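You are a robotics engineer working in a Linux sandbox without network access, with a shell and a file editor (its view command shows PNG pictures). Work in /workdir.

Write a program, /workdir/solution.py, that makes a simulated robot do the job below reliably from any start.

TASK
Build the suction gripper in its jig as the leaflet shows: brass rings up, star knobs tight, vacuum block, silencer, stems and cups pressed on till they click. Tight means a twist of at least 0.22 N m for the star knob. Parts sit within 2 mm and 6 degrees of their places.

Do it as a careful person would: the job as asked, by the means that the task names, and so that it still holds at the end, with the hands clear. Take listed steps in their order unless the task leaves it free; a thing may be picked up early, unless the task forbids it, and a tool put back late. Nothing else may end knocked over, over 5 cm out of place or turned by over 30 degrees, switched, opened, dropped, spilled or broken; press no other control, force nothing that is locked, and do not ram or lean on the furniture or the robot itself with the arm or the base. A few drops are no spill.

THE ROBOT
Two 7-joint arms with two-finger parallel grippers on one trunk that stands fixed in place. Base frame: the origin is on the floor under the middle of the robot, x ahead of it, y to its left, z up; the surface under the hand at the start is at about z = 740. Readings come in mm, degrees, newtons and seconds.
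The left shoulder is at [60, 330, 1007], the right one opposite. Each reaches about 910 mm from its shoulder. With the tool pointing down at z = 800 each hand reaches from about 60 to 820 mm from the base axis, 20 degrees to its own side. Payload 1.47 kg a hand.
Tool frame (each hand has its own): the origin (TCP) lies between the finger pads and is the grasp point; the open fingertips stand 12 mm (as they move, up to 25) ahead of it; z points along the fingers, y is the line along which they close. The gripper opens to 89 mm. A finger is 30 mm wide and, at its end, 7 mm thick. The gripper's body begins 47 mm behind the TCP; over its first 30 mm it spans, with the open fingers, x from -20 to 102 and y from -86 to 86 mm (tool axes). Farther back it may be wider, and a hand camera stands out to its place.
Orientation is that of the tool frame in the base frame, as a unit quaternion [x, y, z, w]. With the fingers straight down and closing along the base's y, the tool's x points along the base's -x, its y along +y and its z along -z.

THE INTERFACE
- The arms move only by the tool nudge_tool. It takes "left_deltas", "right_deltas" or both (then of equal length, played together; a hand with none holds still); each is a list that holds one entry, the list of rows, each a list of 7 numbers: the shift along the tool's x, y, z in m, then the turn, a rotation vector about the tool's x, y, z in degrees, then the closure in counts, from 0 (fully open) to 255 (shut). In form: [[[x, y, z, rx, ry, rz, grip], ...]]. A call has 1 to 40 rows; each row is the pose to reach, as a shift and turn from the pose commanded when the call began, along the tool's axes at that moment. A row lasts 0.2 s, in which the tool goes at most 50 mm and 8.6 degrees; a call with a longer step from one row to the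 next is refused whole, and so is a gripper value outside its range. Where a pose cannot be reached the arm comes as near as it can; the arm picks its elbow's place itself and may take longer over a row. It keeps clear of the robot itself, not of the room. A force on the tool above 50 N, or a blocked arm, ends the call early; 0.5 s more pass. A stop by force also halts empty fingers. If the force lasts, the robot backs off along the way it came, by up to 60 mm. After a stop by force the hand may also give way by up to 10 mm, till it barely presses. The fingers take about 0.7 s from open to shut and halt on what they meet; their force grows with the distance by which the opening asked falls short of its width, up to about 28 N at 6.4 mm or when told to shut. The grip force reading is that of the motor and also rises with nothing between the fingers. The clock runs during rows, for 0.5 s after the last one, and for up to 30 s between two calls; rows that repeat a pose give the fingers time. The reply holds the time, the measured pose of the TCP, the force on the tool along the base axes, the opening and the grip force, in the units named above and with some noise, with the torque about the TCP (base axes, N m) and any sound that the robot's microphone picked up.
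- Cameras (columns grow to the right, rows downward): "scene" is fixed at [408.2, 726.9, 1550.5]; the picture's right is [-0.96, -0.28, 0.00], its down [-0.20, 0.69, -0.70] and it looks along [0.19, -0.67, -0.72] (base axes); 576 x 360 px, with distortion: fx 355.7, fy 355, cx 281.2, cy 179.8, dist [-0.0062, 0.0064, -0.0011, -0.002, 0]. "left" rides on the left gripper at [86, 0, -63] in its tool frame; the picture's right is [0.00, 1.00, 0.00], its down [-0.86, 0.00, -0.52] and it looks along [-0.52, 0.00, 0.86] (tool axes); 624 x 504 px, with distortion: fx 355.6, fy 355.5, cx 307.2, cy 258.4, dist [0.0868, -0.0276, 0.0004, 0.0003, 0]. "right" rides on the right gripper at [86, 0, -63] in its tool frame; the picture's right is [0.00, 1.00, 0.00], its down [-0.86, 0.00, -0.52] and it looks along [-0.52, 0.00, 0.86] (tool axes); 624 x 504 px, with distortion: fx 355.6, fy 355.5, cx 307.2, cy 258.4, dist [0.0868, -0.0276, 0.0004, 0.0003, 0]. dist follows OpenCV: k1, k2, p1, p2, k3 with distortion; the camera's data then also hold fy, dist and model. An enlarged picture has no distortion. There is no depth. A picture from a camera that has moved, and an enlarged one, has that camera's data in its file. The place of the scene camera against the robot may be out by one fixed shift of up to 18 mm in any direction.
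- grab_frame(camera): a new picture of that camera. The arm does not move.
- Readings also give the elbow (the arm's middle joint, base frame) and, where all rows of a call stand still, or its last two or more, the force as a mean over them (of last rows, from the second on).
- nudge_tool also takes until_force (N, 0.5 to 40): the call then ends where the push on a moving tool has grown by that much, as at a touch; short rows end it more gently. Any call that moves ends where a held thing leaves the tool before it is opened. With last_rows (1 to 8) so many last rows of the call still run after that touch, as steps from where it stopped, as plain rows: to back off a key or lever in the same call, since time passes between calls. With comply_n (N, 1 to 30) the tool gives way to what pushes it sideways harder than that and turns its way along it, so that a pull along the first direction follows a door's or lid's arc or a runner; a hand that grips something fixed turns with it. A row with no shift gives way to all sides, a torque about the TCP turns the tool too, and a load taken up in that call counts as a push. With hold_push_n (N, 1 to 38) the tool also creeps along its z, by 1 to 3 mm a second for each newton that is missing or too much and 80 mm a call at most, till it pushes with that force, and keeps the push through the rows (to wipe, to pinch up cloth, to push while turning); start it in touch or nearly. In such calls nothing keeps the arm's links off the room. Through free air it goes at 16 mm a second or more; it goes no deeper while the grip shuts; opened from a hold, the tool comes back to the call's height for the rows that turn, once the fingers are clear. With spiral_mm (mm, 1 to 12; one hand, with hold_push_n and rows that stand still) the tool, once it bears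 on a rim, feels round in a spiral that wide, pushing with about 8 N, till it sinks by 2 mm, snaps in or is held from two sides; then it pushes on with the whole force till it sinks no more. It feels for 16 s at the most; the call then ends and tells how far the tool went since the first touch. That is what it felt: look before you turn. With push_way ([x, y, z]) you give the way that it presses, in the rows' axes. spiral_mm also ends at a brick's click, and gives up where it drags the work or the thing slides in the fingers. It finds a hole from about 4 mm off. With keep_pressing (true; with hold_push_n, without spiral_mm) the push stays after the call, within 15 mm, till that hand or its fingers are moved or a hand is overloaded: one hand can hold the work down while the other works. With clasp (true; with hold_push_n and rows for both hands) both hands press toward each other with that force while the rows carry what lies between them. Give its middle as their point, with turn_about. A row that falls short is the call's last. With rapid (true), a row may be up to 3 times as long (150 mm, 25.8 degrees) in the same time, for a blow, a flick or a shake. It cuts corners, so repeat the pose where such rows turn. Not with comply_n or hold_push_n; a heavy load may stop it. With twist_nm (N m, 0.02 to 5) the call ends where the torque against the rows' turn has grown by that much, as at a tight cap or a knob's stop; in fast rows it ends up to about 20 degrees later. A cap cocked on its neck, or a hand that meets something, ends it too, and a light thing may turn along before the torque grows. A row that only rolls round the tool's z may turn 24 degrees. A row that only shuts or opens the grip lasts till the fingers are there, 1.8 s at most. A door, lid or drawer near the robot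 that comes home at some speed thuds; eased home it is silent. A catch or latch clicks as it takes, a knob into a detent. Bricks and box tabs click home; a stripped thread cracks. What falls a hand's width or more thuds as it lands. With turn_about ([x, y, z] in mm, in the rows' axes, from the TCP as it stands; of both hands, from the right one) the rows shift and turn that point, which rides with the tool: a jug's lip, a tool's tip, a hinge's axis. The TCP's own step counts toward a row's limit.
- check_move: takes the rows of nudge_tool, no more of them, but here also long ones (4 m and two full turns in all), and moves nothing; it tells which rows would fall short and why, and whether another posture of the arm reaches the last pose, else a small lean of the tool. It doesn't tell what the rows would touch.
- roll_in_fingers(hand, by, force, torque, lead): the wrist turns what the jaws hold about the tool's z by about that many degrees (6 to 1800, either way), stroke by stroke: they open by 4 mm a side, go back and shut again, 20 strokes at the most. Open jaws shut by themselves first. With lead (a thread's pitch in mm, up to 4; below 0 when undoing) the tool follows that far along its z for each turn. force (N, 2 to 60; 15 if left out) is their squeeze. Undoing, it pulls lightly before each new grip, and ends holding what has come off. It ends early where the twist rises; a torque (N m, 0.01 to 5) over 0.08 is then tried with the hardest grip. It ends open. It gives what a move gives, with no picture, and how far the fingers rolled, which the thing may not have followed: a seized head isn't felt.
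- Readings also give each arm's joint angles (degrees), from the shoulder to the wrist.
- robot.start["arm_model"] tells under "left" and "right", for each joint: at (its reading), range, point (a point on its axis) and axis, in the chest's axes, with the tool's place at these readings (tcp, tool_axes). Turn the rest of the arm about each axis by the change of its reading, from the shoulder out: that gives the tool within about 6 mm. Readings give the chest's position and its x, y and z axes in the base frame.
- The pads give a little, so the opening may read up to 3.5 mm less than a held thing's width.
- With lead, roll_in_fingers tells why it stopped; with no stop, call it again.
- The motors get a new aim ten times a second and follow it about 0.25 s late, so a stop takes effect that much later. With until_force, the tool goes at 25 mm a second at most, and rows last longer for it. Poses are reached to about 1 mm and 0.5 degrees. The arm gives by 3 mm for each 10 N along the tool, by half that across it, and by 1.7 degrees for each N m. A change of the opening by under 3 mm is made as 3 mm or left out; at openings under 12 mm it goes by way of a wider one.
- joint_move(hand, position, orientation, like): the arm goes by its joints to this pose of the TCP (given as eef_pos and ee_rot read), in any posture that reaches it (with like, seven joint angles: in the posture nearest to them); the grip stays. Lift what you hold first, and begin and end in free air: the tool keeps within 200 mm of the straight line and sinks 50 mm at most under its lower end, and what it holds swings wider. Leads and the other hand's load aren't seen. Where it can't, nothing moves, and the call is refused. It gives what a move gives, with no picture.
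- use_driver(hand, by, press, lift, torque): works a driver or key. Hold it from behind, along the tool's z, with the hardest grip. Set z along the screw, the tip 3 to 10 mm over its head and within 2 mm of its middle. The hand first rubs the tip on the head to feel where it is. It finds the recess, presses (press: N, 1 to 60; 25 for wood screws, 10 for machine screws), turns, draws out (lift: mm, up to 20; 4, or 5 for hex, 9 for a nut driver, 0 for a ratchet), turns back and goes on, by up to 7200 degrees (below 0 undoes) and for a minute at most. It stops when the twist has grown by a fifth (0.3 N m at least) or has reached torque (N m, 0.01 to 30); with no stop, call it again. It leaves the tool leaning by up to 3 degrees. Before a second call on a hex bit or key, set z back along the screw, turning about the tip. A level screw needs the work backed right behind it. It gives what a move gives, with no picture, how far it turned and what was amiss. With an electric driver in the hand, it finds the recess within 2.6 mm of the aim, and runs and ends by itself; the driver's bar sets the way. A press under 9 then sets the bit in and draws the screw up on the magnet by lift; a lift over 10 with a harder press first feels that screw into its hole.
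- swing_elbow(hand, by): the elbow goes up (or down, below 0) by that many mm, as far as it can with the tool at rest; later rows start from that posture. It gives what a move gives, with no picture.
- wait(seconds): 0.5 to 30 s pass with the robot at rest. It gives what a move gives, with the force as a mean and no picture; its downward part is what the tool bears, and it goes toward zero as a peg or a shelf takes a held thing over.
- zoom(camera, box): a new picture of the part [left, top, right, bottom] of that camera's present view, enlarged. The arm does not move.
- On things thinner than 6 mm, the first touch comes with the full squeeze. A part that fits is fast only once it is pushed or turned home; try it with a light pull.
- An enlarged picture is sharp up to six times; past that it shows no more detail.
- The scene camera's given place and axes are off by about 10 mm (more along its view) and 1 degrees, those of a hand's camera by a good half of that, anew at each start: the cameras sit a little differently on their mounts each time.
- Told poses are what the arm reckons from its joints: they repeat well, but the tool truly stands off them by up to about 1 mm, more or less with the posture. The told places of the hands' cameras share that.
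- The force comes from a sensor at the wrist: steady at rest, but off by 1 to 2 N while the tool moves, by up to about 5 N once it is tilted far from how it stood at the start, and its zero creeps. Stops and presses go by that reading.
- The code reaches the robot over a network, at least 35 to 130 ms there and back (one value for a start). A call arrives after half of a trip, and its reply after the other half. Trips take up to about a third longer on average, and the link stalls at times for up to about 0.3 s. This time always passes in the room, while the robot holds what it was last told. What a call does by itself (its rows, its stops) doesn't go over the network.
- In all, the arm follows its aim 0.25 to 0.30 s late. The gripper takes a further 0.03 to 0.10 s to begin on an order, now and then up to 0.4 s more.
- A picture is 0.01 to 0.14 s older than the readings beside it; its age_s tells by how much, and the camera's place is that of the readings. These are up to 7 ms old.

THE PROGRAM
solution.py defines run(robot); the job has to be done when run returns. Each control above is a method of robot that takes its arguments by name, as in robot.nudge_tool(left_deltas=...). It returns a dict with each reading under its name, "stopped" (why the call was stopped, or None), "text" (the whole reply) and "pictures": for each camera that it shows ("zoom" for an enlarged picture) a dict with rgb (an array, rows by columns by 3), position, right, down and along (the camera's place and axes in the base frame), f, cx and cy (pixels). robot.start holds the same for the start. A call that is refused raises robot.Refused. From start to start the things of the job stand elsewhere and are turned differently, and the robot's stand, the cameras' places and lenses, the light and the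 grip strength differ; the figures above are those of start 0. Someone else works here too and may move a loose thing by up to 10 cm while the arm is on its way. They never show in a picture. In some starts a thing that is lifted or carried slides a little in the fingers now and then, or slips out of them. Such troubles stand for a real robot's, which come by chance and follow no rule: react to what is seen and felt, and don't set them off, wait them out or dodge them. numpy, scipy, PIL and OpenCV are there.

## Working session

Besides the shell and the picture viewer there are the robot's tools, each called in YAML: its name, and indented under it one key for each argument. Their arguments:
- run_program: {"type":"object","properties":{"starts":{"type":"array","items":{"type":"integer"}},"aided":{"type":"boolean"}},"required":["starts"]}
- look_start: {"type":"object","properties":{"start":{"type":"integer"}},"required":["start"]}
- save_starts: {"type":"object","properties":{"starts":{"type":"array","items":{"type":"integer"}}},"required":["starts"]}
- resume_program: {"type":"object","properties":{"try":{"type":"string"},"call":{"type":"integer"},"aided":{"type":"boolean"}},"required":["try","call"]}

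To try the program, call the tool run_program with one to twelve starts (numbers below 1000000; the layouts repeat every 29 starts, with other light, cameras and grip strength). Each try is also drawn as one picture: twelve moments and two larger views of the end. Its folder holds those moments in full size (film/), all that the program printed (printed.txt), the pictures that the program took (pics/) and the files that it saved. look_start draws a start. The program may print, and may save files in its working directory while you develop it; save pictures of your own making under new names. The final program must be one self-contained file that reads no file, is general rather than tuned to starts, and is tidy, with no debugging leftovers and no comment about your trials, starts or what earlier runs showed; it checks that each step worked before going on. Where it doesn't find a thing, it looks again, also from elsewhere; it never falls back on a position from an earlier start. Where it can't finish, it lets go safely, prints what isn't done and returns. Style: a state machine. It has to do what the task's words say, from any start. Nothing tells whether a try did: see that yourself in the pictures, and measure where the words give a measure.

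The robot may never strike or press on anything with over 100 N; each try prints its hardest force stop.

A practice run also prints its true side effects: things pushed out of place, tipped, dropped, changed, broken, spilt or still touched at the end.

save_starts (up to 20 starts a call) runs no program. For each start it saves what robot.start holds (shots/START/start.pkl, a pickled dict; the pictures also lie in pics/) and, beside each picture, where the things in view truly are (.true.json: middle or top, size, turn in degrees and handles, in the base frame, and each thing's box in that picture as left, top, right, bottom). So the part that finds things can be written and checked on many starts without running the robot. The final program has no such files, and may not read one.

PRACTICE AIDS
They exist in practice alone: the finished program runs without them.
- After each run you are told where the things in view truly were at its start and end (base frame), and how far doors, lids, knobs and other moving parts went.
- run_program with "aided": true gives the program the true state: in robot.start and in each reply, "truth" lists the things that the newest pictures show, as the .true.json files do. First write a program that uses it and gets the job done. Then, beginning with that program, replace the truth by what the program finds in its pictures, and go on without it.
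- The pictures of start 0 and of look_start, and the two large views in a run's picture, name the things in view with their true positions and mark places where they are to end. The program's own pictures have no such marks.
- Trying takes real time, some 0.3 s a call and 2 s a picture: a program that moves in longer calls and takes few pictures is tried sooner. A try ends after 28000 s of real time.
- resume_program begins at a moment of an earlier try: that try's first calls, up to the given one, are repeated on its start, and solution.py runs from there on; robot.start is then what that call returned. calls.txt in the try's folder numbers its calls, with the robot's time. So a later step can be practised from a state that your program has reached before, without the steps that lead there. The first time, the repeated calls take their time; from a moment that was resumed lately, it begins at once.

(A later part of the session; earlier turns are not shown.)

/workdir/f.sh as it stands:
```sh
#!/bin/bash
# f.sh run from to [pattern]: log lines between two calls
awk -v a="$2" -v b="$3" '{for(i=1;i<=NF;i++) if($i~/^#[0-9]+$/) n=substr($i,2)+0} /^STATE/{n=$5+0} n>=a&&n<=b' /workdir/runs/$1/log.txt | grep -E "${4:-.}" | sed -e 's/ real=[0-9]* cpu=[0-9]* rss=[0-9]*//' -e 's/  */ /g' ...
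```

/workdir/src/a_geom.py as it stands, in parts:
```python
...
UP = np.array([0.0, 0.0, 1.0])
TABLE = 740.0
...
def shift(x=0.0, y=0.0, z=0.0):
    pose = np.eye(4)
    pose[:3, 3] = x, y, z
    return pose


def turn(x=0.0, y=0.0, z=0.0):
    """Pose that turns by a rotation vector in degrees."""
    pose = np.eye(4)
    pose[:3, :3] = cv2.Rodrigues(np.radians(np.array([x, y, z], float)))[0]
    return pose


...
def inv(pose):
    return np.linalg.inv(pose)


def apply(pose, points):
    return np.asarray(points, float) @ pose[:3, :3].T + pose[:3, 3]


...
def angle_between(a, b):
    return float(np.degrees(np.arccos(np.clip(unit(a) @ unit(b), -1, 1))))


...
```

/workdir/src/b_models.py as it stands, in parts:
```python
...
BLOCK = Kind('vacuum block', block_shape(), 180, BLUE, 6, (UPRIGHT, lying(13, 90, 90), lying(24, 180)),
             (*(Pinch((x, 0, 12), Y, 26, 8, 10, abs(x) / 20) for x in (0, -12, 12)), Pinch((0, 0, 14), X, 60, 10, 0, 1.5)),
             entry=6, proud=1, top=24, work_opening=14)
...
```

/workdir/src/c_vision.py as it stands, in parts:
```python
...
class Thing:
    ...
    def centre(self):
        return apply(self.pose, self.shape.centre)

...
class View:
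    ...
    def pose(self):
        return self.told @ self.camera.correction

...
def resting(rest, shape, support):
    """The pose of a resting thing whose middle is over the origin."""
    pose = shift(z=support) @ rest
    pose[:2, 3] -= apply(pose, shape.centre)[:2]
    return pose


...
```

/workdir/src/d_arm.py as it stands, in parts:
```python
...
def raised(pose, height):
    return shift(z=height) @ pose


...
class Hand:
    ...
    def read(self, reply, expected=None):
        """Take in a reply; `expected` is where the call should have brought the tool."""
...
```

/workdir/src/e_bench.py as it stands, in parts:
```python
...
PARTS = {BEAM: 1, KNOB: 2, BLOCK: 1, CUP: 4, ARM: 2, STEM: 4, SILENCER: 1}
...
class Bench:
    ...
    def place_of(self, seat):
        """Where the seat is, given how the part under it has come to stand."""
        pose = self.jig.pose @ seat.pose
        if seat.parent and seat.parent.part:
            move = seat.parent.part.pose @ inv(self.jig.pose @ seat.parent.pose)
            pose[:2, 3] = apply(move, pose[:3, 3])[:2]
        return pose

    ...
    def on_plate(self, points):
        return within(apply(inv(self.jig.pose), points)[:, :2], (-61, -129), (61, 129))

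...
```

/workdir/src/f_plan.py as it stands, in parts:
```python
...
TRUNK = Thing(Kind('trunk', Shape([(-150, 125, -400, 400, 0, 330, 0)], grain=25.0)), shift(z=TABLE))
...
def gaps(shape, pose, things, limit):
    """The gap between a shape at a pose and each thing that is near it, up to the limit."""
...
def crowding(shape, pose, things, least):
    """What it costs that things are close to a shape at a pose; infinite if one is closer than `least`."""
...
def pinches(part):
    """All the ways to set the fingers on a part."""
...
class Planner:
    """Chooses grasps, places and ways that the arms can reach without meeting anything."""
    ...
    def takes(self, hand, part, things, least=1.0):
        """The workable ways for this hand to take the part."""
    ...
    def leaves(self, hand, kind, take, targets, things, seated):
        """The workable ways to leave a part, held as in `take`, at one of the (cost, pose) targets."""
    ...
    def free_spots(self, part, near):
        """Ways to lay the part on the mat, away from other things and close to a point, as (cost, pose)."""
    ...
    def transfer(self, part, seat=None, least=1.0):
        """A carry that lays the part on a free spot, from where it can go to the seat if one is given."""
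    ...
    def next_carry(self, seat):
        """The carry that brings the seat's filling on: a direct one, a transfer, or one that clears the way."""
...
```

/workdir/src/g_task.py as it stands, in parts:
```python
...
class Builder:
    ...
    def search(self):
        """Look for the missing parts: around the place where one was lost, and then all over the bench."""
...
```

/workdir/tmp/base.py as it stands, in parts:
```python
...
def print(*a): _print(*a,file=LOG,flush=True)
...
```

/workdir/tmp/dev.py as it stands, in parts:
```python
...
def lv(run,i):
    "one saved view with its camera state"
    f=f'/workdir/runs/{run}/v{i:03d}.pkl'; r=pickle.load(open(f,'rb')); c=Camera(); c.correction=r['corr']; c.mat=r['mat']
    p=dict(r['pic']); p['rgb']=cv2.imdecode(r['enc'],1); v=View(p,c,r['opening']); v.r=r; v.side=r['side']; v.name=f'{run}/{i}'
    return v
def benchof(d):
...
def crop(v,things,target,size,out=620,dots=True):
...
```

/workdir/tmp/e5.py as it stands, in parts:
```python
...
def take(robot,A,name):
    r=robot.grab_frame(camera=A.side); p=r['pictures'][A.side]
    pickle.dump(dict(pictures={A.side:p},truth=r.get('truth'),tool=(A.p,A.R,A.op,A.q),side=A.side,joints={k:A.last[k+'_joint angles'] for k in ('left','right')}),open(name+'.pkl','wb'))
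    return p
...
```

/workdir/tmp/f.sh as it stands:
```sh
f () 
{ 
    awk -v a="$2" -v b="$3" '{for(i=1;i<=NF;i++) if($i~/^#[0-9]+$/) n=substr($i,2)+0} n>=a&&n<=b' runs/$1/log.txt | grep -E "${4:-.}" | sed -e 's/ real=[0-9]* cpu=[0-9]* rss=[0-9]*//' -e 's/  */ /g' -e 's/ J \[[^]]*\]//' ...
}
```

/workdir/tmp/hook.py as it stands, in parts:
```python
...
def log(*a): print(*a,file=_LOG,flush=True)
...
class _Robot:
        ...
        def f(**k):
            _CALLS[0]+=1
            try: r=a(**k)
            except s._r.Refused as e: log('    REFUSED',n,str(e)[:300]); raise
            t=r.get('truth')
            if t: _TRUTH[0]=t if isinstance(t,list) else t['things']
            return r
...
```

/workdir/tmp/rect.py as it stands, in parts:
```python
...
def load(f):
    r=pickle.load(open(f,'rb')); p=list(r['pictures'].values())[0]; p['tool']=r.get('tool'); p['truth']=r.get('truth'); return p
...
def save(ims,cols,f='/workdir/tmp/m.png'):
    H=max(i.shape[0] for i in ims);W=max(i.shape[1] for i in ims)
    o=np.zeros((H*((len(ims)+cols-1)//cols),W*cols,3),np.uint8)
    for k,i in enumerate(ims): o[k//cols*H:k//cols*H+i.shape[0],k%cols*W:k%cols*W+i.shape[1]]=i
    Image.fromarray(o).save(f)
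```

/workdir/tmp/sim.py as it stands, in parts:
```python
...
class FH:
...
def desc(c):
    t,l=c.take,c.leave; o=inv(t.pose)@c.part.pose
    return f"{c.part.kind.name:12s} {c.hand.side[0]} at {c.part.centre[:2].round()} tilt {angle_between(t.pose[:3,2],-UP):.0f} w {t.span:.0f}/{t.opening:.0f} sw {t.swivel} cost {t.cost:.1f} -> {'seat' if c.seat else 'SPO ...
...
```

View /workdir/runs/029_start24/film.png

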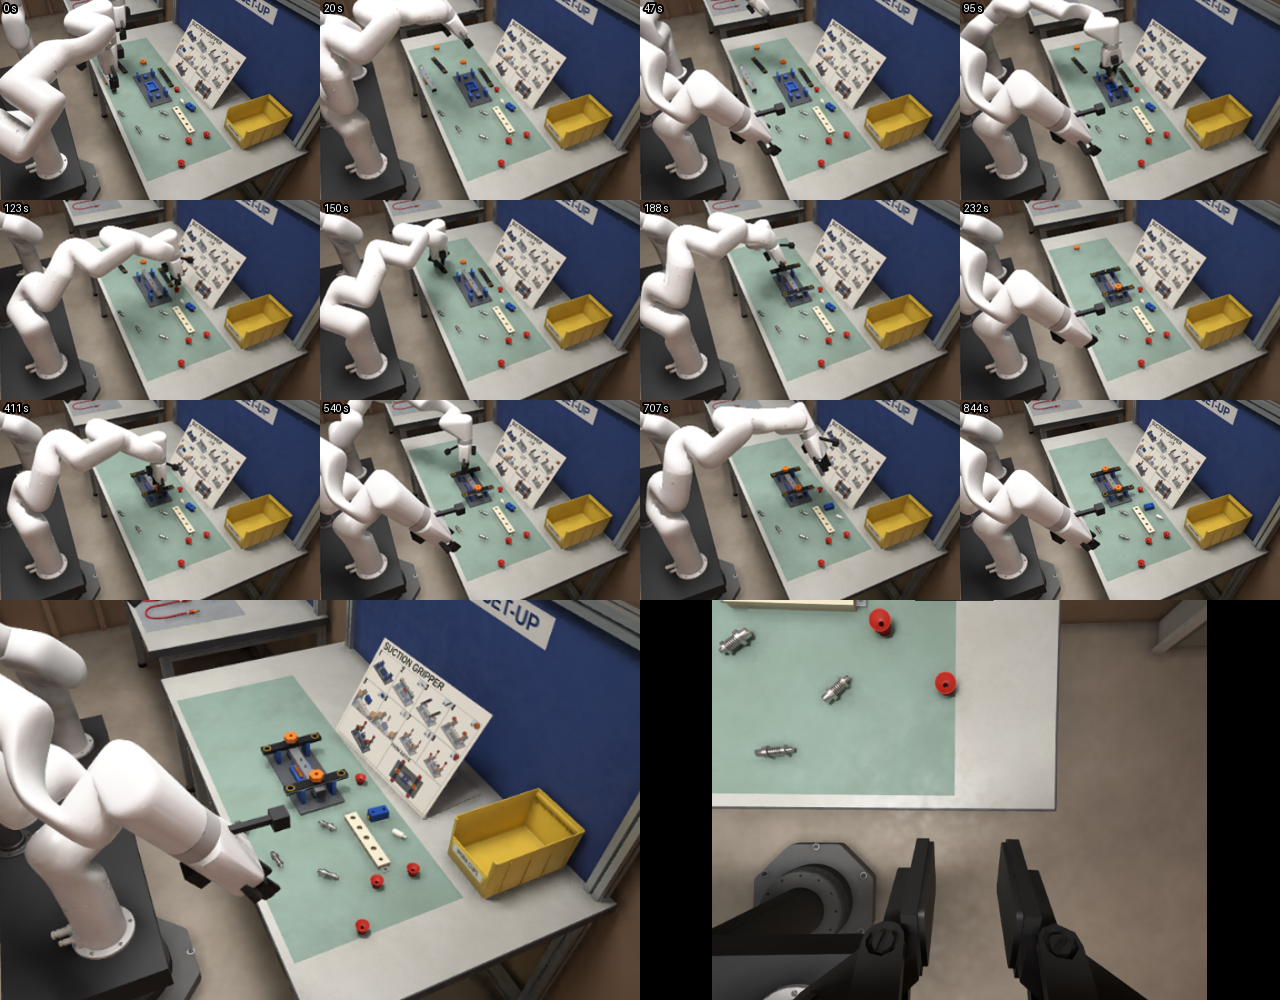

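```bash
cd /workdir && cat tmp/dev.py && cat tmp/sim.py && cat tmp/a7.py && ls runs/029_start24/*.pkl | grep -v /v | tail -12
```

```text
import sys,glob,pickle,json,time,os
from PIL import Image
for _f in sorted(glob.glob('/workdir/src/[a-z]_*.py')):
    exec(compile(open(_f).read(),_f,'exec'))
np.set_printoptions(suppress=True,precision=2,linewidth=200)
def loadview(f,cams):
    r=pickle.load(open(f,'rb')); p=list(r['pictures'].values())[0]
    r.setdefault('side','right'); v=View(p,cams[r['side']],r['tool'][2]); v.r=r; v.name=os.path.basename(f)[:-4]; v.side=r['side']
    if 'dist' in p: v.camera.learn_colour(v.rgb)
    return v
def startviews(s,cams):
    d=pickle.load(open(f'/workdir/shots/{s}/start.pkl','rb')); out=[]
    for c in ('left','right'):
        v=View(d['pictures'][c],cams[c],d[c+'_opening']); v.camera.learn_colour(v.rgb); v.side=c; v.name='start'+c; out.append(v)
    return out
def draw(v,things,sc=1,im=None):
    im=cv2.resize(v.rgb if im is None else im,None,fx=sc,fy=sc,interpolation=cv2.INTER_LINEAR)
    for t in things:
        P,Tn,_=visible_edges(v,t,[o for o in things if o is not t])
        if len(P)<3: continue
        M=inv(v.pose)@t.pose
        tol=max(1.0, 0.5*v.focal[0]/np.linalg.norm(apply(M,t.shape.centre)))
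        _,_,off,w=match_edges(v,M,P,Tn,tol)
        for (a,b),o,k in zip((v.pixels(apply(M,P))+.5)*sc-.5,off,w):
            im[int(round(b)),int(round(a))]=(0,255,0) if abs(o)<tol and k>0 else (255,0,255)
    return im
PAL={MAT:(0,110,0),DARK:(40,40,90),GREY:(170,170,170),CREAM:(255,255,180),YELLOW:(255,255,0),ORANGE:(255,130,0),RED:(255,0,0),BLUE:(0,80,255)}
def classes(v,dist=400):
    L=v.level(dist,1.2); im=np.zeros((*L.colours.shape,3),np.uint8)
    for b,c in PAL.items(): im[(L.colours&b)>0]=c
    im[~L.valid]=(90,0,90); return im
def save(ims,cols,f='/workdir/tmp/m.png',sc=1):
    H=max(i.shape[0] for i in ims);W=max(i.shape[1] for i in ims)
    o=np.zeros((H*((len(ims)+cols-1)//cols),W*cols,3),np.uint8)
    for k,i in enumerate(ims): o[k//cols*H:k//cols*H+i.shape[0],k%cols*W:k%cols*W+i.shape[1]]=i
    if sc!=1: o=cv2.resize(o,None,fx=sc,fy=sc,interpolation=cv2.INTER_AREA)
    Image.fromarray(o).save(f)
def truth(s):
    T={}
    for c in ('scene','left','right'):
        for t in json.load(open(f'/workdir/shots/{s}/pics/000_{c}.true.json'))['things']: T[(t['name'],tuple(t['centre']))]=t
    return list(T.values())
def loadv(f,cams):
    r=pickle.load(open(f,'rb')); p=dict(r['pic']); p['rgb']=cv2.imdecode(r['enc'],1)
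    v=View(p,cams[r['side']],r['opening']); v.r=r; v.name=os.path.basename(f)[:-4]; v.side=r['side']
    if 'dist' in p: v.camera.learn_colour(v.rgb)
    return v
def loadrun(d,idx=None):
    cams={'left':Camera(),'right':Camera()}
    fs=sorted(glob.glob(d+'/v*.pkl'))
    if idx is not None: fs=[fs[i] for i in idx]
    return cams,[loadv(f,cams) for f in fs]
def survey(s):
    cams,V=loadrun(f'/workdir/runs/015_start{s}')
    c=pickle.load(open(f'/workdir/tmp/cal{s}.pkl','rb'))
    for k in c: cams[k].correction=c[k][0]
    return cams,V,Thing(JIG,c['right'][1])
def survey2(s,run='016'):
    cams,V=loadrun(f'/workdir/runs/{run}_start{s}',range(28)); f=f'/workdir/tmp/cal{run}_{s}.pkl'
    if not os.path.exists(f):
        anyw=lambda P:(P[:,0]>200)&(P[:,0]<1000)&(abs(P[:,1])<700)
        jig=max((t for v in V[:2] for t in search(JIG,UPRIGHT,[v],[],anyw,tries=2)),key=lambda t:t.quality); out={}
        for side,vs in (('right',V[2:7]),('left',V[15:20])):
            j=calibrate(cams[side],vs,jig); out[side]=(cams[side].correction,j.pose)
        pickle.dump(out,open(f,'wb'))
    c=pickle.load(open(f,'rb'))
    for k in c: cams[k].correction=c[k][0]
    return cams,V,Thing(JIG,c['right'][1])
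KINDS={k.name:k for k in (JIG,RACK,BIN,LEAFLET,*PARTS)}
def lv(run,i):
    "one saved view with its camera state"
    f=f'/workdir/runs/{run}/v{i:03d}.pkl'; r=pickle.load(open(f,'rb')); c=Camera(); c.correction=r['corr']; c.mat=r['mat']
    p=dict(r['pic']); p['rgb']=cv2.imdecode(r['enc'],1); v=View(p,c,r['opening']); v.r=r; v.side=r['side']; v.name=f'{run}/{i}'
    return v
def benchof(d):
    B=Bench(); B.mat=d['mat']
    for n,p,q in d['things']:
        t=Thing(KINDS[n],p.copy(),q)
        if t.kind is JIG: B.jig=t
        elif t.kind in PARTS: B.loose.append(t)
        else: B.fixtures.append(t)
    for s,(p,f,dn) in zip(B.seats,d['seats']):
        s.part=None if p is None else Thing(s.kind,p.copy()); s.fastened,s.done=f,dn
    return B
def heldof(v):
    h=v.r['held']
    return [] if not h else [Thing(KINDS[h[0]],v.tool@h[1])]
def crop(v,things,target,size,out=620,dots=True):
    "magnified crop round a point, with the things' edges"
    c=v.pixels(apply(inv(v.pose),target)); d=np.linalg.norm(v.eye-target); h=size/2*v.focal[0]/d; sc=out/(2*h)
    M=np.array([[sc,0,out/2-sc*c[0]],[0,sc,out/2-sc*c[1]]])
    im=cv2.warpAffine(v.rgb,M,(out,out),flags=cv2.INTER_CUBIC); im=(255*(im/255.)**0.7).astype(np.uint8)
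    for t in things if dots else []:
        P,Tn,_=visible_edges(v,t,[o for o in things if o is not t])
        for a,b in v.pixels(apply(inv(v.pose)@t.pose,P))@M[:,:2].T+M[:,2]:
            cv2.circle(im,(int(round(a)),int(round(b))),1,(0,255,0),-1)
    return im
# offline: plan the whole job on a stored bench
exec(open('/workdir/tmp/dev.py').read())
K={k.name:k for k in (BEAM,ARM,KNOB,BLOCK,SILENCER,STEM,CUP,JIG,RACK,BIN,LEAFLET)}
class FH:
    def __init__(s,side):
        s.side=side; s.parked=True; s.held=None; s.opening=88
        s.pose=overhead(380,560*np.sign(SHOULDER[side][1])); s.joints=solve_arm(side,s.pose)[0][0]
def loadbench(f):
    d=pickle.load(open(f,'rb')); B=Bench(); mat=None
    if isinstance(d,dict): mat=d['mat']; d=d['things']
    for n,p,q in d:
        t=Thing(K[n],p,q)
        if t.kind is JIG: B.jig=t
        elif t.kind in PARTS: B.loose.append(t)
        else: B.fixtures.append(t)
    B.mat=B.jig.pose[:2,3]+np.array([[-230,-500],[170,500]]) if mat is None else mat
    return B
def desc(c):
    t,l=c.take,c.leave; o=inv(t.pose)@c.part.pose
    return f"{c.part.kind.name:12s} {c.hand.side[0]} at {c.part.centre[:2].round()} tilt {angle_between(t.pose[:3,2],-UP):.0f} w {t.span:.0f}/{t.opening:.0f} sw {t.swivel} cost {t.cost:.1f} -> {'seat' if c.seat else 'SPOT'} {l.target[:2,3].round()} tilt {angle_between(l.pose[:3,2],-UP):.0f} hd {heading(l.pose[:3,2]+l.pose[:3,0]):.0f} op {l.opening:.0f} sw {l.swivel} cost {l.cost:.1f}"
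def simulate(B,verbose=True,routes=True):
    H=[FH('right'),FH('left')]; P=Planner(B,H); n=0; T0=time.time(); notes=[]
    def go(h,pose,sw):
        if not routes: return ''
        for o in H:
            if o is not h and not o.parked:
                o.pose=overhead(380,560*np.sign(SHOULDER[o.side][1])); q=solve_arm(o.side,o.pose)[0][0]
                try: P.route(o,q)
                except Setback: notes.append('noroute-park')
                o.joints=q; o.parked=True
        q=solve_arm(h.side,pose,sw)[0][0]
        try: r=len(P.route(h,q))
        except Setback: r='X'; notes.append('noroute')
        h.joints=q; h.pose=pose; h.parked=False
        return str(r)
    def at(h,pose,sw): h.pose=pose; h.joints=solve_arm(h.side,pose,sw)[0][0]
    while n<30:
        seat=next((s for s in B.seats if not s.done),None)
        if seat is None: break
        n+=1; t0=time.time()
        if not any(p.kind is seat.kind for p in B.loose): notes.append('missing '+seat.kind.name); seat.done=True; continue
        c=(seat.kind is ARM and P.clearing()) or P.next_carry(seat)
        if not c: notes.append('NOPLAN '+seat.kind.name); seat.done=True; continue
        t1=time.time(); h=c.hand
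        r=go(h,c.take.before,c.take.swivel); B.loose.remove(c.part); at(h,c.take.after,c.take.swivel)
        h.opening=c.take.width; h.held=Held(c.part.kind,inv(c.take.pose)@c.part.pose,1)
        r+=go(h,c.leave.before,c.leave.swivel); h.held=None; h.opening=c.leave.opening
        extra=''
        if c.seat:
            seat.part=Thing(seat.kind,B.place_of(seat)); seat.done=True
            st,h2=P.from_above(apply(seat.part.pose,seat.kind.top*UP),seat.kind.work_opening,seat.part)
            if st is None: notes.append('noabove')
            else: r+=go(h2,st.before,st.swivel); extra=f' above {h2.side[0]} {st.cost:.1f}'
        else: B.loose.append(Thing(c.part.kind,c.leave.target)); notes.append('T:'+c.part.kind.name)
        if c.take.least<0: notes.append('tight:'+c.part.kind.name)
        if c.cost>7: notes.append(f'{c.part.kind.name}:{c.cost:.0f}')
        if verbose: print(f'  {t1-t0:4.1f}+{time.time()-t1:3.1f}s',desc(c),'legs',r,extra,flush=True)
    return n,round(time.time()-T0),notes
if __name__=='__main__':
    for a in sys.argv[1:]:
        print(a,simulate(loadbench(a),len(sys.argv)==2),flush=True)
__name__='x'
exec(open('/workdir/tmp/sim.py').read())
import glob
for run in sys.argv[1:]:
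    f=sorted(glob.glob(f'/workdir/runs/{run}/s*_choose.pkl'))[0]
    B=benchof(pickle.load(open(f,'rb'))['bench']); print(run,simulate(B,len(sys.argv)==2),flush=True)
runs/029_start24/s0216_search.pkl
runs/029_start24/s0220_choose.pkl
runs/029_start24/s0220_search.pkl
runs/029_start24/s0223_choose.pkl
runs/029_start24/s0223_search.pkl
runs/029_start24/s0226_choose.pkl
runs/029_start24/s0226_search.pkl
runs/029_start24/s0229_choose.pkl
runs/029_start24/s0229_search.pkl
runs/029_start24/s0232_choose.pkl
runs/029_start24/s0232_search.pkl
runs/029_start24/s0235_choose.pkl
```

```bash
cd /workdir && ./f.sh 029_start24 188 203
```

```text
STATE choose t=619.7 call 188 
STATE pick t=619.7 call 188 vacuum block r at [ 740. -264. 752.] q 0.94 tilt 0 w 26/38 sw 0 cost 0.0 least 1.0 -> seat [620. -50. 791.] tilt 0 op 38 sw 0 cost 0.1
 623.0 #189 l drive [ 338.9 559.6 1051.7] err [-0. -0.4 0.1] F [0.3 0.1 0.3] op 51.6 
 626.5 #190 r drive [ 739.8 -264.9 838.7] err [-0.1 -0.6 0.1] F [ 0. -0.1 0.5] op 52.1 
 628.5 #191 r move_fingers [ 739.8 -263.8 838.6] err [-0.1 0.6 -0. ] F [ 0.1 -0.4 0.4] op 37.9 
 view 64 right 
 view 65 right zoom
 CONFIRM vacuum block q 0.98 moved 0.9 | silencer q 0.70 moved 0.5 
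 630.0 #194 r pick [ 740.8 -264.7 824. ] err [ 0. -0.1 0.4] F [ 0.1 -0.3 0.2] op 37.9 
 633.3 #195 r pick [ 740.7 -264.7 768.4] err [-0.1 -0.1 -0.2] F [-0.1 -0.2 0.4] op 37.9 
 634.5 #196 r move_fingers [ 740.7 -264.7 768.5] err [-0.1 -0.1 -0. ] F [-0.2 -0.3 0.4] op 25.9 
 636.0 #197 r pick [ 741.2 -264.4 824.3] err [0.4 0.2 0.8] F [ 0.3 -0.4 0.6] op 0.0: the held thing left the tool
SETBACK Dropped('a part slipped out of the fingers')
STATE recover t=636.0 call 197 Dropped('a part slipped out of the fingers')
 637.3 #198 r move_fingers [ 741.2 -264.4 824.1] err [ 0. 0. -0.2] F [ 0.1 -0.4 0.4] op 12.0 
 638.9 #199 r recover [ 740.9 -264.6 864.1] err [-0.3 -0.2 -0.1] F [-0.1 -0.4 0.3] op 12.0 
STATE search t=638.9 call 199 
 643.4 #200 r drive [ 711.7 -235.3 1001.8] err [-0.4 -0. 0.2] F [ 0.1 -0.3 0.2] op 12.0 
 view 66 right 
 view 67 right zoom
 CONFIRM suction cup q 0.70 moved 1.0 | suction cup q 0.66 moved 0.2 
 view 68 right zoom
 FOUND {} knob:0.95 knob:0.95 arm:0.91 arm:0.81 beam:0.96 jig:0.89 cup:0.78 cup:0.70 cup:0.73 stem:0.79 stem:0.71 stem:0.69 stem:0.68 ncer:0.70 cup:0.66 lock:0.97 rack:1.87 bin:1.44 flet:3.1
STATE choose t=643.4 call 203 
STATE pick t=643.4 call 203 silencer r at [ 724. -212. 748.] q 0.70 tilt 0 w 16/28 sw 0 cost 0.0 least 1.0 -> SPOT [ 762. -354. 748.] tilt 0 op 28 sw 0 cost 1.1
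```

```bash
cd /workdir && cat > tmp/b1.py <<'E'
__name__='x'
exec(open('/workdir/tmp/sim.py').read())
B=benchof(pickle.load(open('/workdir/runs/029_start24/s0220_choose.pkl','rb'))['bench'])
H=[FH('right'),FH('left')]; P=Planner(B,H)
part=next(p for p in B.loose if p.kind is BLOCK); seat=next(s for s in B.seats if s.kind is BLOCK)
print(part.pose, B.mat)
things=B.things(part)+[TRUNK]
for least in (1.0,-1.5):
  for h in H:
    T=list(P.takes(h,part,things,least)); print(h.side,least,len(T),len(list(pinches(part))))
    for t in T[:40:4]:
        g=inv(part.pose)@t.pose
        L=list(itertools.islice(P.leaves(h,BLOCK,t,P.free_spots(part,B.place_of(seat)[:3,3]),things,False),60))
        print('   cost %.1f w %d'%(t.cost,t.span),'z in part',g[:3,2],'z world',t.pose[:3,2],'leaves',len(L),'upright',sum(l.target[2,2]>.9 for l in L))
t0=time.time(); print(P.transfer(part,seat),time.time()-t0)
v=lv('029_start24',sorted(int(f[-7:-4]) for f in glob.glob('/workdir/runs/029_start24/v*.pkl'))[-3])
save([crop(v,B.things(),part.centre,260,dots=False),crop(v,B.things(),part.centre,260)],2)
E
python3 tmp/b1.py
```

```text
[[   1.     -0.08    0.    734.23]
 [  -0.08   -1.     -0.   -257.75]
 [   0.      0.     -1.    763.98]
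 [   0.      0.      0.      1.  ]] [[ 392. -548.]
 [ 798.  448.]]
right 1.0 173 288
   cost 0.0 w 26 z in part [-0. -0.  1.] z world [-0. -0. -1.] leaves 0 upright 0
   cost 0.5 w 26 z in part [0.17 0.   0.98] z world [ 0.17 -0.01 -0.98] leaves 0 upright 0
   cost 0.8 w 26 z in part [-0. -0.  1.] z world [-0. -0. -1.] leaves 0 upright 0
   cost 0.9 w 26 z in part [0.17 0.   0.98] z world [ 0.17 -0.01 -0.98] leaves 0 upright 0
   cost 1.0 w 26 z in part [-0. -0.  1.] z world [-0. -0. -1.] leaves 0 upright 0
   cost 1.1 w 26 z in part [0.17 0.   0.98] z world [ 0.17 -0.01 -0.98] leaves 0 upright 0
   cost 1.2 w 26 z in part [-0. -0.  1.] z world [-0. -0. -1.] leaves 0 upright 0
   cost 1.3 w 26 z in part [0.17 0.   0.98] z world [ 0.17 -0.01 -0.98] leaves 0 upright 0
   cost 1.4 w 26 z in part [-0. -0.  1.] z world [-0. -0. -1.] leaves 0 upright 0
   cost 1.4 w 26 z in part [-0. -0.  1.] z world [-0. -0. -1.] leaves 0 upright 0
left 1.0 0 288
right -1.5 173 288
   cost 0.0 w 26 z in part [-0. -0.  1.] z world [-0. -0. -1.] leaves 0 upright 0
   cost 0.5 w 26 z in part [0.17 0.   0.98] z world [ 0.17 -0.01 -0.98] leaves 0 upright 0
   cost 0.8 w 26 z in part [-0. -0.  1.] z world [-0. -0. -1.] leaves 0 upright 0
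   cost 0.9 w 26 z in part [0.17 0.   0.98] z world [ 0.17 -0.01 -0.98] leaves 0 upright 0
   cost 1.0 w 26 z in part [-0. -0.  1.] z world [-0. -0. -1.] leaves 0 upright 0
   cost 1.1 w 26 z in part [0.17 0.   0.98] z world [ 0.17 -0.01 -0.98] leaves 0 upright 0
   cost 1.2 w 26 z in part [-0. -0.  1.] z world [-0. -0. -1.] leaves 0 upright 0
   cost 1.3 w 26 z in part [0.17 0.   0.98] z world [ 0.17 -0.01 -0.98] leaves 0 upright 0
   cost 1.4 w 26 z in part [-0. -0.  1.] z world [-0. -0. -1.] leaves 0 upright 0
   cost 1.4 w 26 z in part [-0. -0.  1.] z world [-0. -0. -1.] leaves 0 upright 0
left -1.5 0 288
None 6.071147441864014
```

View /workdir/tmp/m.png

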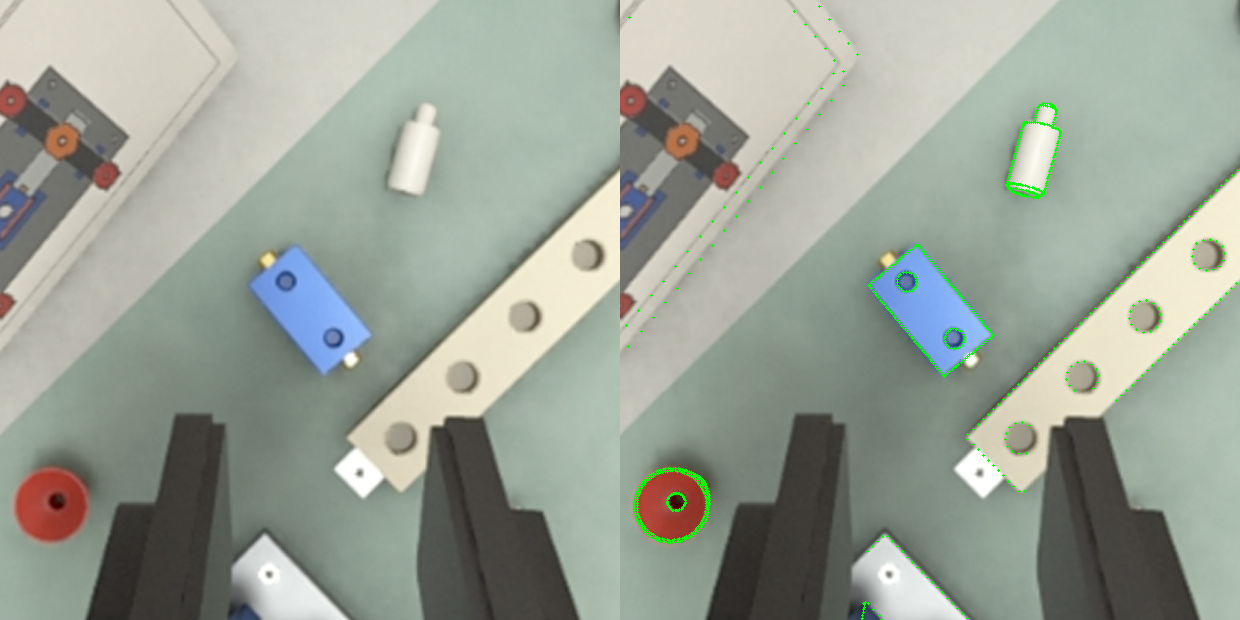

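```bash
cd /workdir && cat > tmp/b2.py <<'E'
import glob,re,pickle,numpy as np,os
n=0
for d in sorted(glob.glob('/workdir/runs/0[12]*')):
    if not os.path.exists(d+'/log.txt'): continue
    L=open(d+'/log.txt').read().split('\n')
    if sum(l.startswith('STATE pick') for l in L)<5: continue
    n+=1; out=[]
    for i,l in enumerate(L):
        if l.startswith('STATE pick'): k=re.search(r'(\w+) [lr] at',l).group(1)
        if l.startswith('SETBACK Dropped'):
            z=next(re.search(r'#\d+ . (\w+) \[([^]]*)\]',x) for x in L[i::-1] if re.search(r'#\d+ . \w+ \[',x))
            c=next((x for x in L[i:] if x.startswith('STATE choose')),None); up=''
            if c:
                f=f"{d}/s{int(re.search(r'call (\d+)',c).group(1)):04d}_choose.pkl"
                if os.path.exists(f):
                    T=[t for t in pickle.load(open(f,'rb'))['bench']['things'] if t[0].endswith(k)]
                    if T: up='%.1f'%T[-1][1][2,2]
            out.append(f"{k}/{z.group(1)}/z{float(z.group(2).split()[2]):.0f}/up{up}")
    print(d[-11:],' '.join(out))
print(n)
E
python3 tmp/b2.py | awk 'NF>1 || /^[0-9]+$/'; ./f.sh 029_start28 205 262 'BEAR|SINK|bear_down|MISFIT|STATE' | head -60 | cut -c1-150
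```

```text
/019_start1 arm/drive/z851/up1.0 arm/pick/z822/up1.0
/019_start5 knob/drive/z827/up1.0
/022_start3 knob/drive/z887/up1.0
/022_start4 stem/pick/z823/up-0.0
/022_start5 knob/drive/z891/up1.0
/022_start7 arm/drive/z827/up1.0
024_start11 stem/pick/z821/up-0.0
026_start11 arm/pick/z822/up1.0
026_start12 arm/drive/z882/up1.0 arm/drive/z864/up1.0
026_start18 silencer/drive/z893/up0.0 stem/drive/z863/up-0.0 stem/pick/z822/up-0.0
029_start23 silencer/drive/z823/up-0.0
029_start24 block/pick/z824/up-1.0
029_start28 beam/drive/z844/up1.0 stem/pick/z819/up-0.0
33
 SINK vacuum block True h -0.7 [-0.2 1.1]
STATE inspect t=629.2 call 209 
 MISFIT vacuum block [1. 1. 0. 0.1]
STATE fasten t=634.0 call 213 
 638.8 #216 r bear_down [569.5 49.8 840.2] err [0.3 0.3 1.8] F [ 0.2 -0.4 2.9] op 13.6 
 640.0 #217 r bear_down [569.4 49.8 840.2] err [0.6 0.6 3.1] F [ 1. -0.3 4.9] op 13.6 
 641.2 #218 r bear_down [569.6 50. 840.1] err [0.5 0.5 1.7] F [ 0.8 -0.3 6.1] op 13.6 
 642.4 #219 r bear_down [569.7 50. 840.1] err [0.9 0.8 3.1] F [0.4 0.1 8.7] op 13.6 
 643.6 #220 r bear_down [569.6 50. 840.1] err [0.4 0.3 1.8] F [ 0.5 -0.9 10.9] op 13.6 
 644.8 #221 r bear_down [569.5 49.9 840. ] err [0.6 0.6 3.1] F [ 0.3 -0.3 13.1] op 13.6 
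 646.0 #222 r bear_down [569.5 50. 840. ] err [0.5 0.4 1.8] F [-0.1 -0.8 14.6] op 13.6 
 647.2 #223 r bear_down [569.5 50. 840. ] err [0.9 0.7 3.1] F [ 1. 0.1 16.4] op 13.6 
 648.4 #224 r bear_down [569.5 50.1 840. ] err [0.3 0.4 1.8] F [-0.2 -1. 19.2] op 13.6 
 649.6 #225 r bear_down [569.4 50.1 839.9] err [0.7 0.7 3. ] F [-0.4 -0.6 21.5] op 14.0 
 650.8 #226 r bear_down [569.5 50. 839.9] err [0.7 0.3 1.8] F [-0.9 -0.1 23.6] op 14.0 
 652.0 #227 r bear_down [569.4 50.1 839.8] err [1.1 0.7 3. ] F [-0.4 -0.5 24.4] op 14.0 
 653.2 #228 r bear_down [569.4 50.1 839.8] err [0.5 0.4 1.8] F [-0.4 -0.2 27.2] op 14.0 
 654.4 #229 r bear_down [569.2 50.1 839.8] err [0.8 0.7 3.1] F [-0.5 -1.1 29.2] op 14.0 
 655.6 #230 r bear_down [569.4 49.9 839.8] err [0.7 0.3 1.8] F [ 0.2 -0.1 30.1] op 14.0 
 656.8 #231 r bear_down [569.3 50. 839.7] err [0.9 0.6 3. ] F [-0.3 -1. 32.5] op 14.0 
 658.0 #232 r bear_down [569.4 49.8 838.8] err [2.9 1.7 8.1] F [ 1.2 -0.3 41.7] op 14.4 heard: snap
 662.8 #233 r bear_down [569.6 49.9 839. ] err [ -9.8 -7.4 -37.6] F [ 0.7 -0.3 0.1] op 13.6 
 BEAR limit 42.0 peak 42 calls 18 clicked True
STATE inspect t=666.0 call 236 
 MISFIT vacuum block [ 0.7 -0. 0. 0. ]
STATE choose t=667.1 call 239 
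STATE pick t=667.1 call 239 silencer r at [687. -98. 748.] q 0.76 tilt 0 w 16/28 sw 20 cost 0.5 least 1.0 -> seat [570. 49. 806.] tilt 90 op 28 sw 0 c
STATE insert t=682.2 call 248 
 SINK silencer True h 0.4 [-0.1 0.4]
STATE inspect t=700.7 call 260 
```

```bash
cd /workdir && cat tmp/ed.py && for l in $(seq 0 28); do ls -d runs/0[12]*_start{$l,$((l+29))} 2>/dev/null | while read d; do ls $d/s*_choose.pkl >/dev/null 2>&1 && echo $d; done | tail -1; done | tr '\n' ' '; sed -n '/^def resting/,/^def /p' src/c_vision.py | head -12; grep -n '^def \|^class \|    def ' src/c_vision.py
```

```text
def sub(f,a,b,n=1):
    f='/workdir/src/'+f; s=open(f).read(); assert s.count(a)>=1,(f,a); open(f,'w').write(s.replace(a,b) if n==0 else s.replace(a,b,n))
def between(f,a,b,new):
    f='/workdir/src/'+f; s=open(f).read(); i=s.index(a); j=s.index(b,i) if b else len(s); open(f,'w').write(s[:i]+new+s[j:])
A,M,V,D,B,P,G='a_geom.py b_models.py c_vision.py d_arm.py e_bench.py f_plan.py g_task.py'.split()
runs/022_start0 runs/019_start1 runs/022_start2 runs/022_start3 runs/022_start4 runs/022_start5 runs/024_start6 runs/022_start7 runs/024_start8 runs/026_start9 runs/026_start11 runs/029_start41 runs/019_start13 runs/024_start16 runs/024_start17 runs/026_start18 runs/022_start19 runs/026_start20 runs/026_start21 runs/026_start22 runs/029_start23 runs/029_start24 runs/029_start25 runs/029_start26 runs/029_start27 runs/029_start28 def resting(rest, shape, support):
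    """The pose of a resting thing whose middle is over the origin."""
    pose = shift(z=support) @ rest
    pose[:2, 3] -= apply(pose, shape.centre)[:2]
    return pose


def guesses(view, kind, rest, support, allowed, limit):
11:class Thing:
17:    def shape(self):
21:    def centre(self):
24:    def hides(self, points, eye, grow=0.5):
29:class Camera:
32:    def __init__(self):
36:    def learn_colour(self, rgb):
44:class View:
47:    def __init__(self, picture, camera, opening):
64:    def pose(self):
68:    def eye(self):
71:    def scale(self, point):
75:    def rebase(self, move):
79:    def pixels(self, points):
89:    def sample(self, pixels):
94:    def inside(self, pixels, border=3):
97:    def behind_fingers(self, points, grow=1.5):
103:    def shows(self, points, hiders=()):
112:    def colours(self, rgb):
128:    def level(self, distance, grain):
136:class Level:
139:    def __init__(self, view, shrink):
159:    def rays(self, v, u):
162:    def cells(self, points):
168:def thin(count, limit):
172:def visible_skin(shape, eye, limit):
179:def sweep(view, shape, pose, offsets, grain, count=90):
200:def match_edges(view, placed, points, tangents, reach):
218:def visible_edges(view, thing, hiders):
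224:def adjust(things, views, model, spread, slack, hiders=()):
259:def fit(things, views, spread, slack=3.0, hiders=(), axes=UPRIGHT):
267:def judge(thing, view, hiders=()):
284:def spots(view, level, mask, height):
291:def key_spots(view, kind, height, pitch):
304:def resting(rest, shape, support):
311:def guesses(view, kind, rest, support, allowed, limit):
333:def rib_guesses(view, kind, rest, support, allowed, limit):
362:def best_view(thing, views, hiders):
370:def settle(thing, view, hiders, slack=2.0, lift=0.1, lean=0.05):
379:def about(point, move):
383:def grid(*ticks):
387:def sharpen(thing, view, turns, offsets):
396:def spun(thing, view):
403:def grounded(thing, eye, others):
414:def tumbled(thing, view, hiders):
422:def locate(thing, views, hiders):
439:def seated(thing, views, hiders):
454:def in_fingers(thing, views):
458:    def fitted(start, slide, swing, favour):
464:    def moved(start, offset, swing=0.0):
467:    def best():
488:def search(kind, rest, views, known, allowed, support=TABLE, tries=4):
490:    def free(view, points):
506:def overlap(a, b):
513:def sweep_region(kind, views, middle, extent, yaws, grain):
523:def calibrate(camera, views, jig):
525:    def model(x):
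528:    def errors(x):
```

```bash
cd /workdir && mkdir -p tmp/mc && cat > tmp/mc_make.py <<'E'
# random states after a slip: the last part of its kind lies somewhere between its place and its seat, in any rest
__name__='x'
exec(open('/workdir/tmp/sim.py').read())
RUNS='022_start0 019_start1 022_start2 022_start3 022_start4 022_start5 024_start6 022_start7 024_start8 026_start9 026_start11 029_start41 019_start13 024_start16 024_start17 026_start18 022_start19 026_start20 026_start21 026_start22 029_start23 029_start24 029_start25 029_start26 029_start27 029_start28'.split()
rng=np.random.default_rng(1); out=[]
def dump(B): return dict(mat=B.mat,things=[(t.kind.name,t.pose,t.quality) for t in B.things() if t not in B.built],seats=[(None if s.part is None else s.part.pose,s.fastened,s.done) for s in B.seats])
cases=[(k,r) for k in PARTS for r in range(len(k.rests))]
while len(out)<len(cases)*14:
    kind,r=cases[len(out)%len(cases)]; run=rng.choice(RUNS)
    B=benchof(pickle.load(open(sorted(glob.glob(f'/workdir/runs/{run}/s*_choose.pkl'))[0],'rb'))['bench'])
    seat=[s for s in B.seats if s.kind is kind][-1]; ok=True
    for s in B.seats:
        c=[p for p in B.loose if p.kind is s.kind]
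        if not c: ok=False; break
        p=c[rng.integers(len(c))]; B.loose.remove(p)
        if s is seat: break
        s.part=Thing(s.kind,B.place_of(s)); s.done=s.fastened=True
    if not ok: continue
    k=rng.random()**2; xy=p.centre[:2]*(1-k)+B.place_of(seat)[:2,3]*k+rng.normal(0,25,2)
    sup=TABLE+10*B.on_plate(np.r_[xy,750][None])[0]
    t=Thing(kind,shift(*xy)@turn(z=rng.uniform(0,360))@resting(kind.rests[r],kind.shape,sup))
    if crowding(kind.shape,raised(t.pose,1),B.things(),0.3)==np.inf: continue
    B.loose.append(t); out.append((run,kind.name,r,dump(B)))
pickle.dump(out,open('/workdir/tmp/mc/cases.pkl','wb')); print(len(out))
E
cat > tmp/mc_run.py <<'E'
__name__='x'
exec(open('/workdir/tmp/sim.py').read())
C=pickle.load(open('/workdir/tmp/mc/cases.pkl','rb'))
def case(i):
    run,name,r,d=C[i]; B=benchof(d); H=[FH('right'),FH('left')]
    return B,H,Planner(B,H),next(s for s in B.seats if not s.done)
def one(i,verbose=False):
    B,H,P,seat=case(i); part=B.loose[-1]; where=apply(inv(B.jig.pose),part.centre).round(); steps=''; t0=time.process_time()
    for n in range(7):
        c=P.next_carry(seat)
        if not c: steps+='FAIL'; break
        if verbose: print(desc(c))
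        steps+=('D' if c.seat else 'T' if c.part.kind is seat.kind else 'B').lower() if c.take.least<0 else ('D' if c.seat else 'T' if c.part.kind is seat.kind else 'B')
        if c.seat: break
        B.loose.remove(c.part); B.loose.append(Thing(c.part.kind,c.leave.target))
    else: steps+='LOOP'
    print(i,C[i][1].split()[-1],C[i][2],steps,'%.0fs'%(time.process_time()-t0),where[:2],part.centre[:2].round(),flush=True)
if len(sys.argv)>1:
    for i in eval(sys.argv[1]): one(i,len(sys.argv)>2)
E
python3 tmp/mc_make.py && (OMP_NUM_THREADS=1 timeout 560 python3 tmp/mc_run.py 'range(0,105)' > tmp/mc/a0.txt & OMP_NUM_THREADS=1 timeout 560 python3 tmp/mc_run.py 'range(105,210)' > tmp/mc/a1.txt; wait); cat tmp/mc/a?.txt | awk '{k=$2" "$3; s[k]=s[k]" "$4} END{for(k in s) print k":"s[k]}' | sort
```

```text
210
arm 0: D D D D
beam 0: D D D D
block 0: D D D D
block 1: D D D FAIL
block 2: BFAIL FAIL BFAIL FAIL
cup 0: D D D D
cup 1: FAIL D FAIL FAIL
cup 2: FAIL FAIL FAIL FAIL
knob 0: D D D D
knob 1: D D D D
knob 2: D D D D
knob 3: TD TD TD FAIL
silencer 0: D D D D
silencer 1: FAIL BFAIL
stem 0: D D D D
```

```bash
cd /workdir && cat tmp/mc/a?.txt | grep FAIL; cat > tmp/b3.py <<'E'
import sys; I=eval(sys.argv[1]); sys.argv=sys.argv[:1]
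exec(open('/workdir/tmp/mc_run.py').read())
for i in I:
    B,H,P,seat=case(i); part=B.loose[-1]; things=B.things(part)+[TRUNK]
    print(i,C[i][1],C[i][2],'pinches',len(list(pinches(part))),'near',[(t.kind.name,round(g)) for t in things for g in gaps(part.shape,part.pose,[t],60) if g<60])
    targets=P.free_spots(part,B.place_of(seat)[:3,3])
    for h in H:
        T=list(P.takes(h,part,things)); from collections import Counter
        print('  ',h.side,len(T),sorted(Counter((int(t.span),int(round(angle_between((inv(part.pose)@t.pose)[:3,2],-UP)))) for t in T).items()))
        seen=set()
        for t in T:
            key=(int(t.span),int(round(angle_between((inv(part.pose)@t.pose)[:3,2],-UP))))
            if key in seen: continue
            seen.add(key); L=list(itertools.islice(P.leaves(h,part.kind,t,targets,things,False),8))
            if L: print('      ',key,[round(l.target[2,2],1) for l in L])
E
python3 tmp/b3.py "[$(cat tmp/mc/a?.txt | grep FAIL | grep -E 'cup' | awk '{print $1}' | head -4 | tr '\n' ',')]"
```

```text
7 block 2 BFAIL 82s [-138.  -41.] [331. -91.]
9 cup 1 FAIL 1s [-76. -75.] [494. -24.]
10 cup 2 FAIL 0s [ 141. -262.] [ 612. -311.]
14 silencer 1 FAIL 176s [-139. -255.] [ 432. -305.]
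22 block 2 FAIL 24s [ 150. -207.] [ 670. -157.]
25 cup 2 FAIL 0s [ 118. -118.] [ 587. -169.]
112 block 2 BFAIL 29s [   0. -320.] [ 570. -319.]
114 cup 1 FAIL 0s [ 211. -333.] [ 731. -334.]
115 cup 2 FAIL 0s [-174. -135.] [ 395. -136.]
119 silencer 1 BFAIL 429s [ -17. -161.] [ 453. -212.]
124 knob 3 FAIL 10s [46. 23.] [667.  23.]
126 block 1 FAIL 1s [-55. 129.] [465.  27.]
127 block 2 FAIL 47s [-130.   41.] [491. 141.]
129 cup 1 FAIL 1s [ 82. -90.] [ 653. -138.]
130 cup 2 FAIL 0s [-122.   19.] [499. 119.]
9 suction cup 1 pinches 70 near [('cup stem', 25), ('cross arm', 22), ('main beam', 50), ('jig', 1)]
   right 0 []
   left 0 []
10 suction cup 2 pinches 0 near [('rack', 60)]
   right 0 []
   left 0 []
25 suction cup 2 pinches 0 near [('cup stem', 53), ('cross arm', 41), ('jig', 42)]
   right 0 []
   left 0 []
114 suction cup 1 pinches 70 near [('bin', 26)]
   right 0 []
   left 0 []
```

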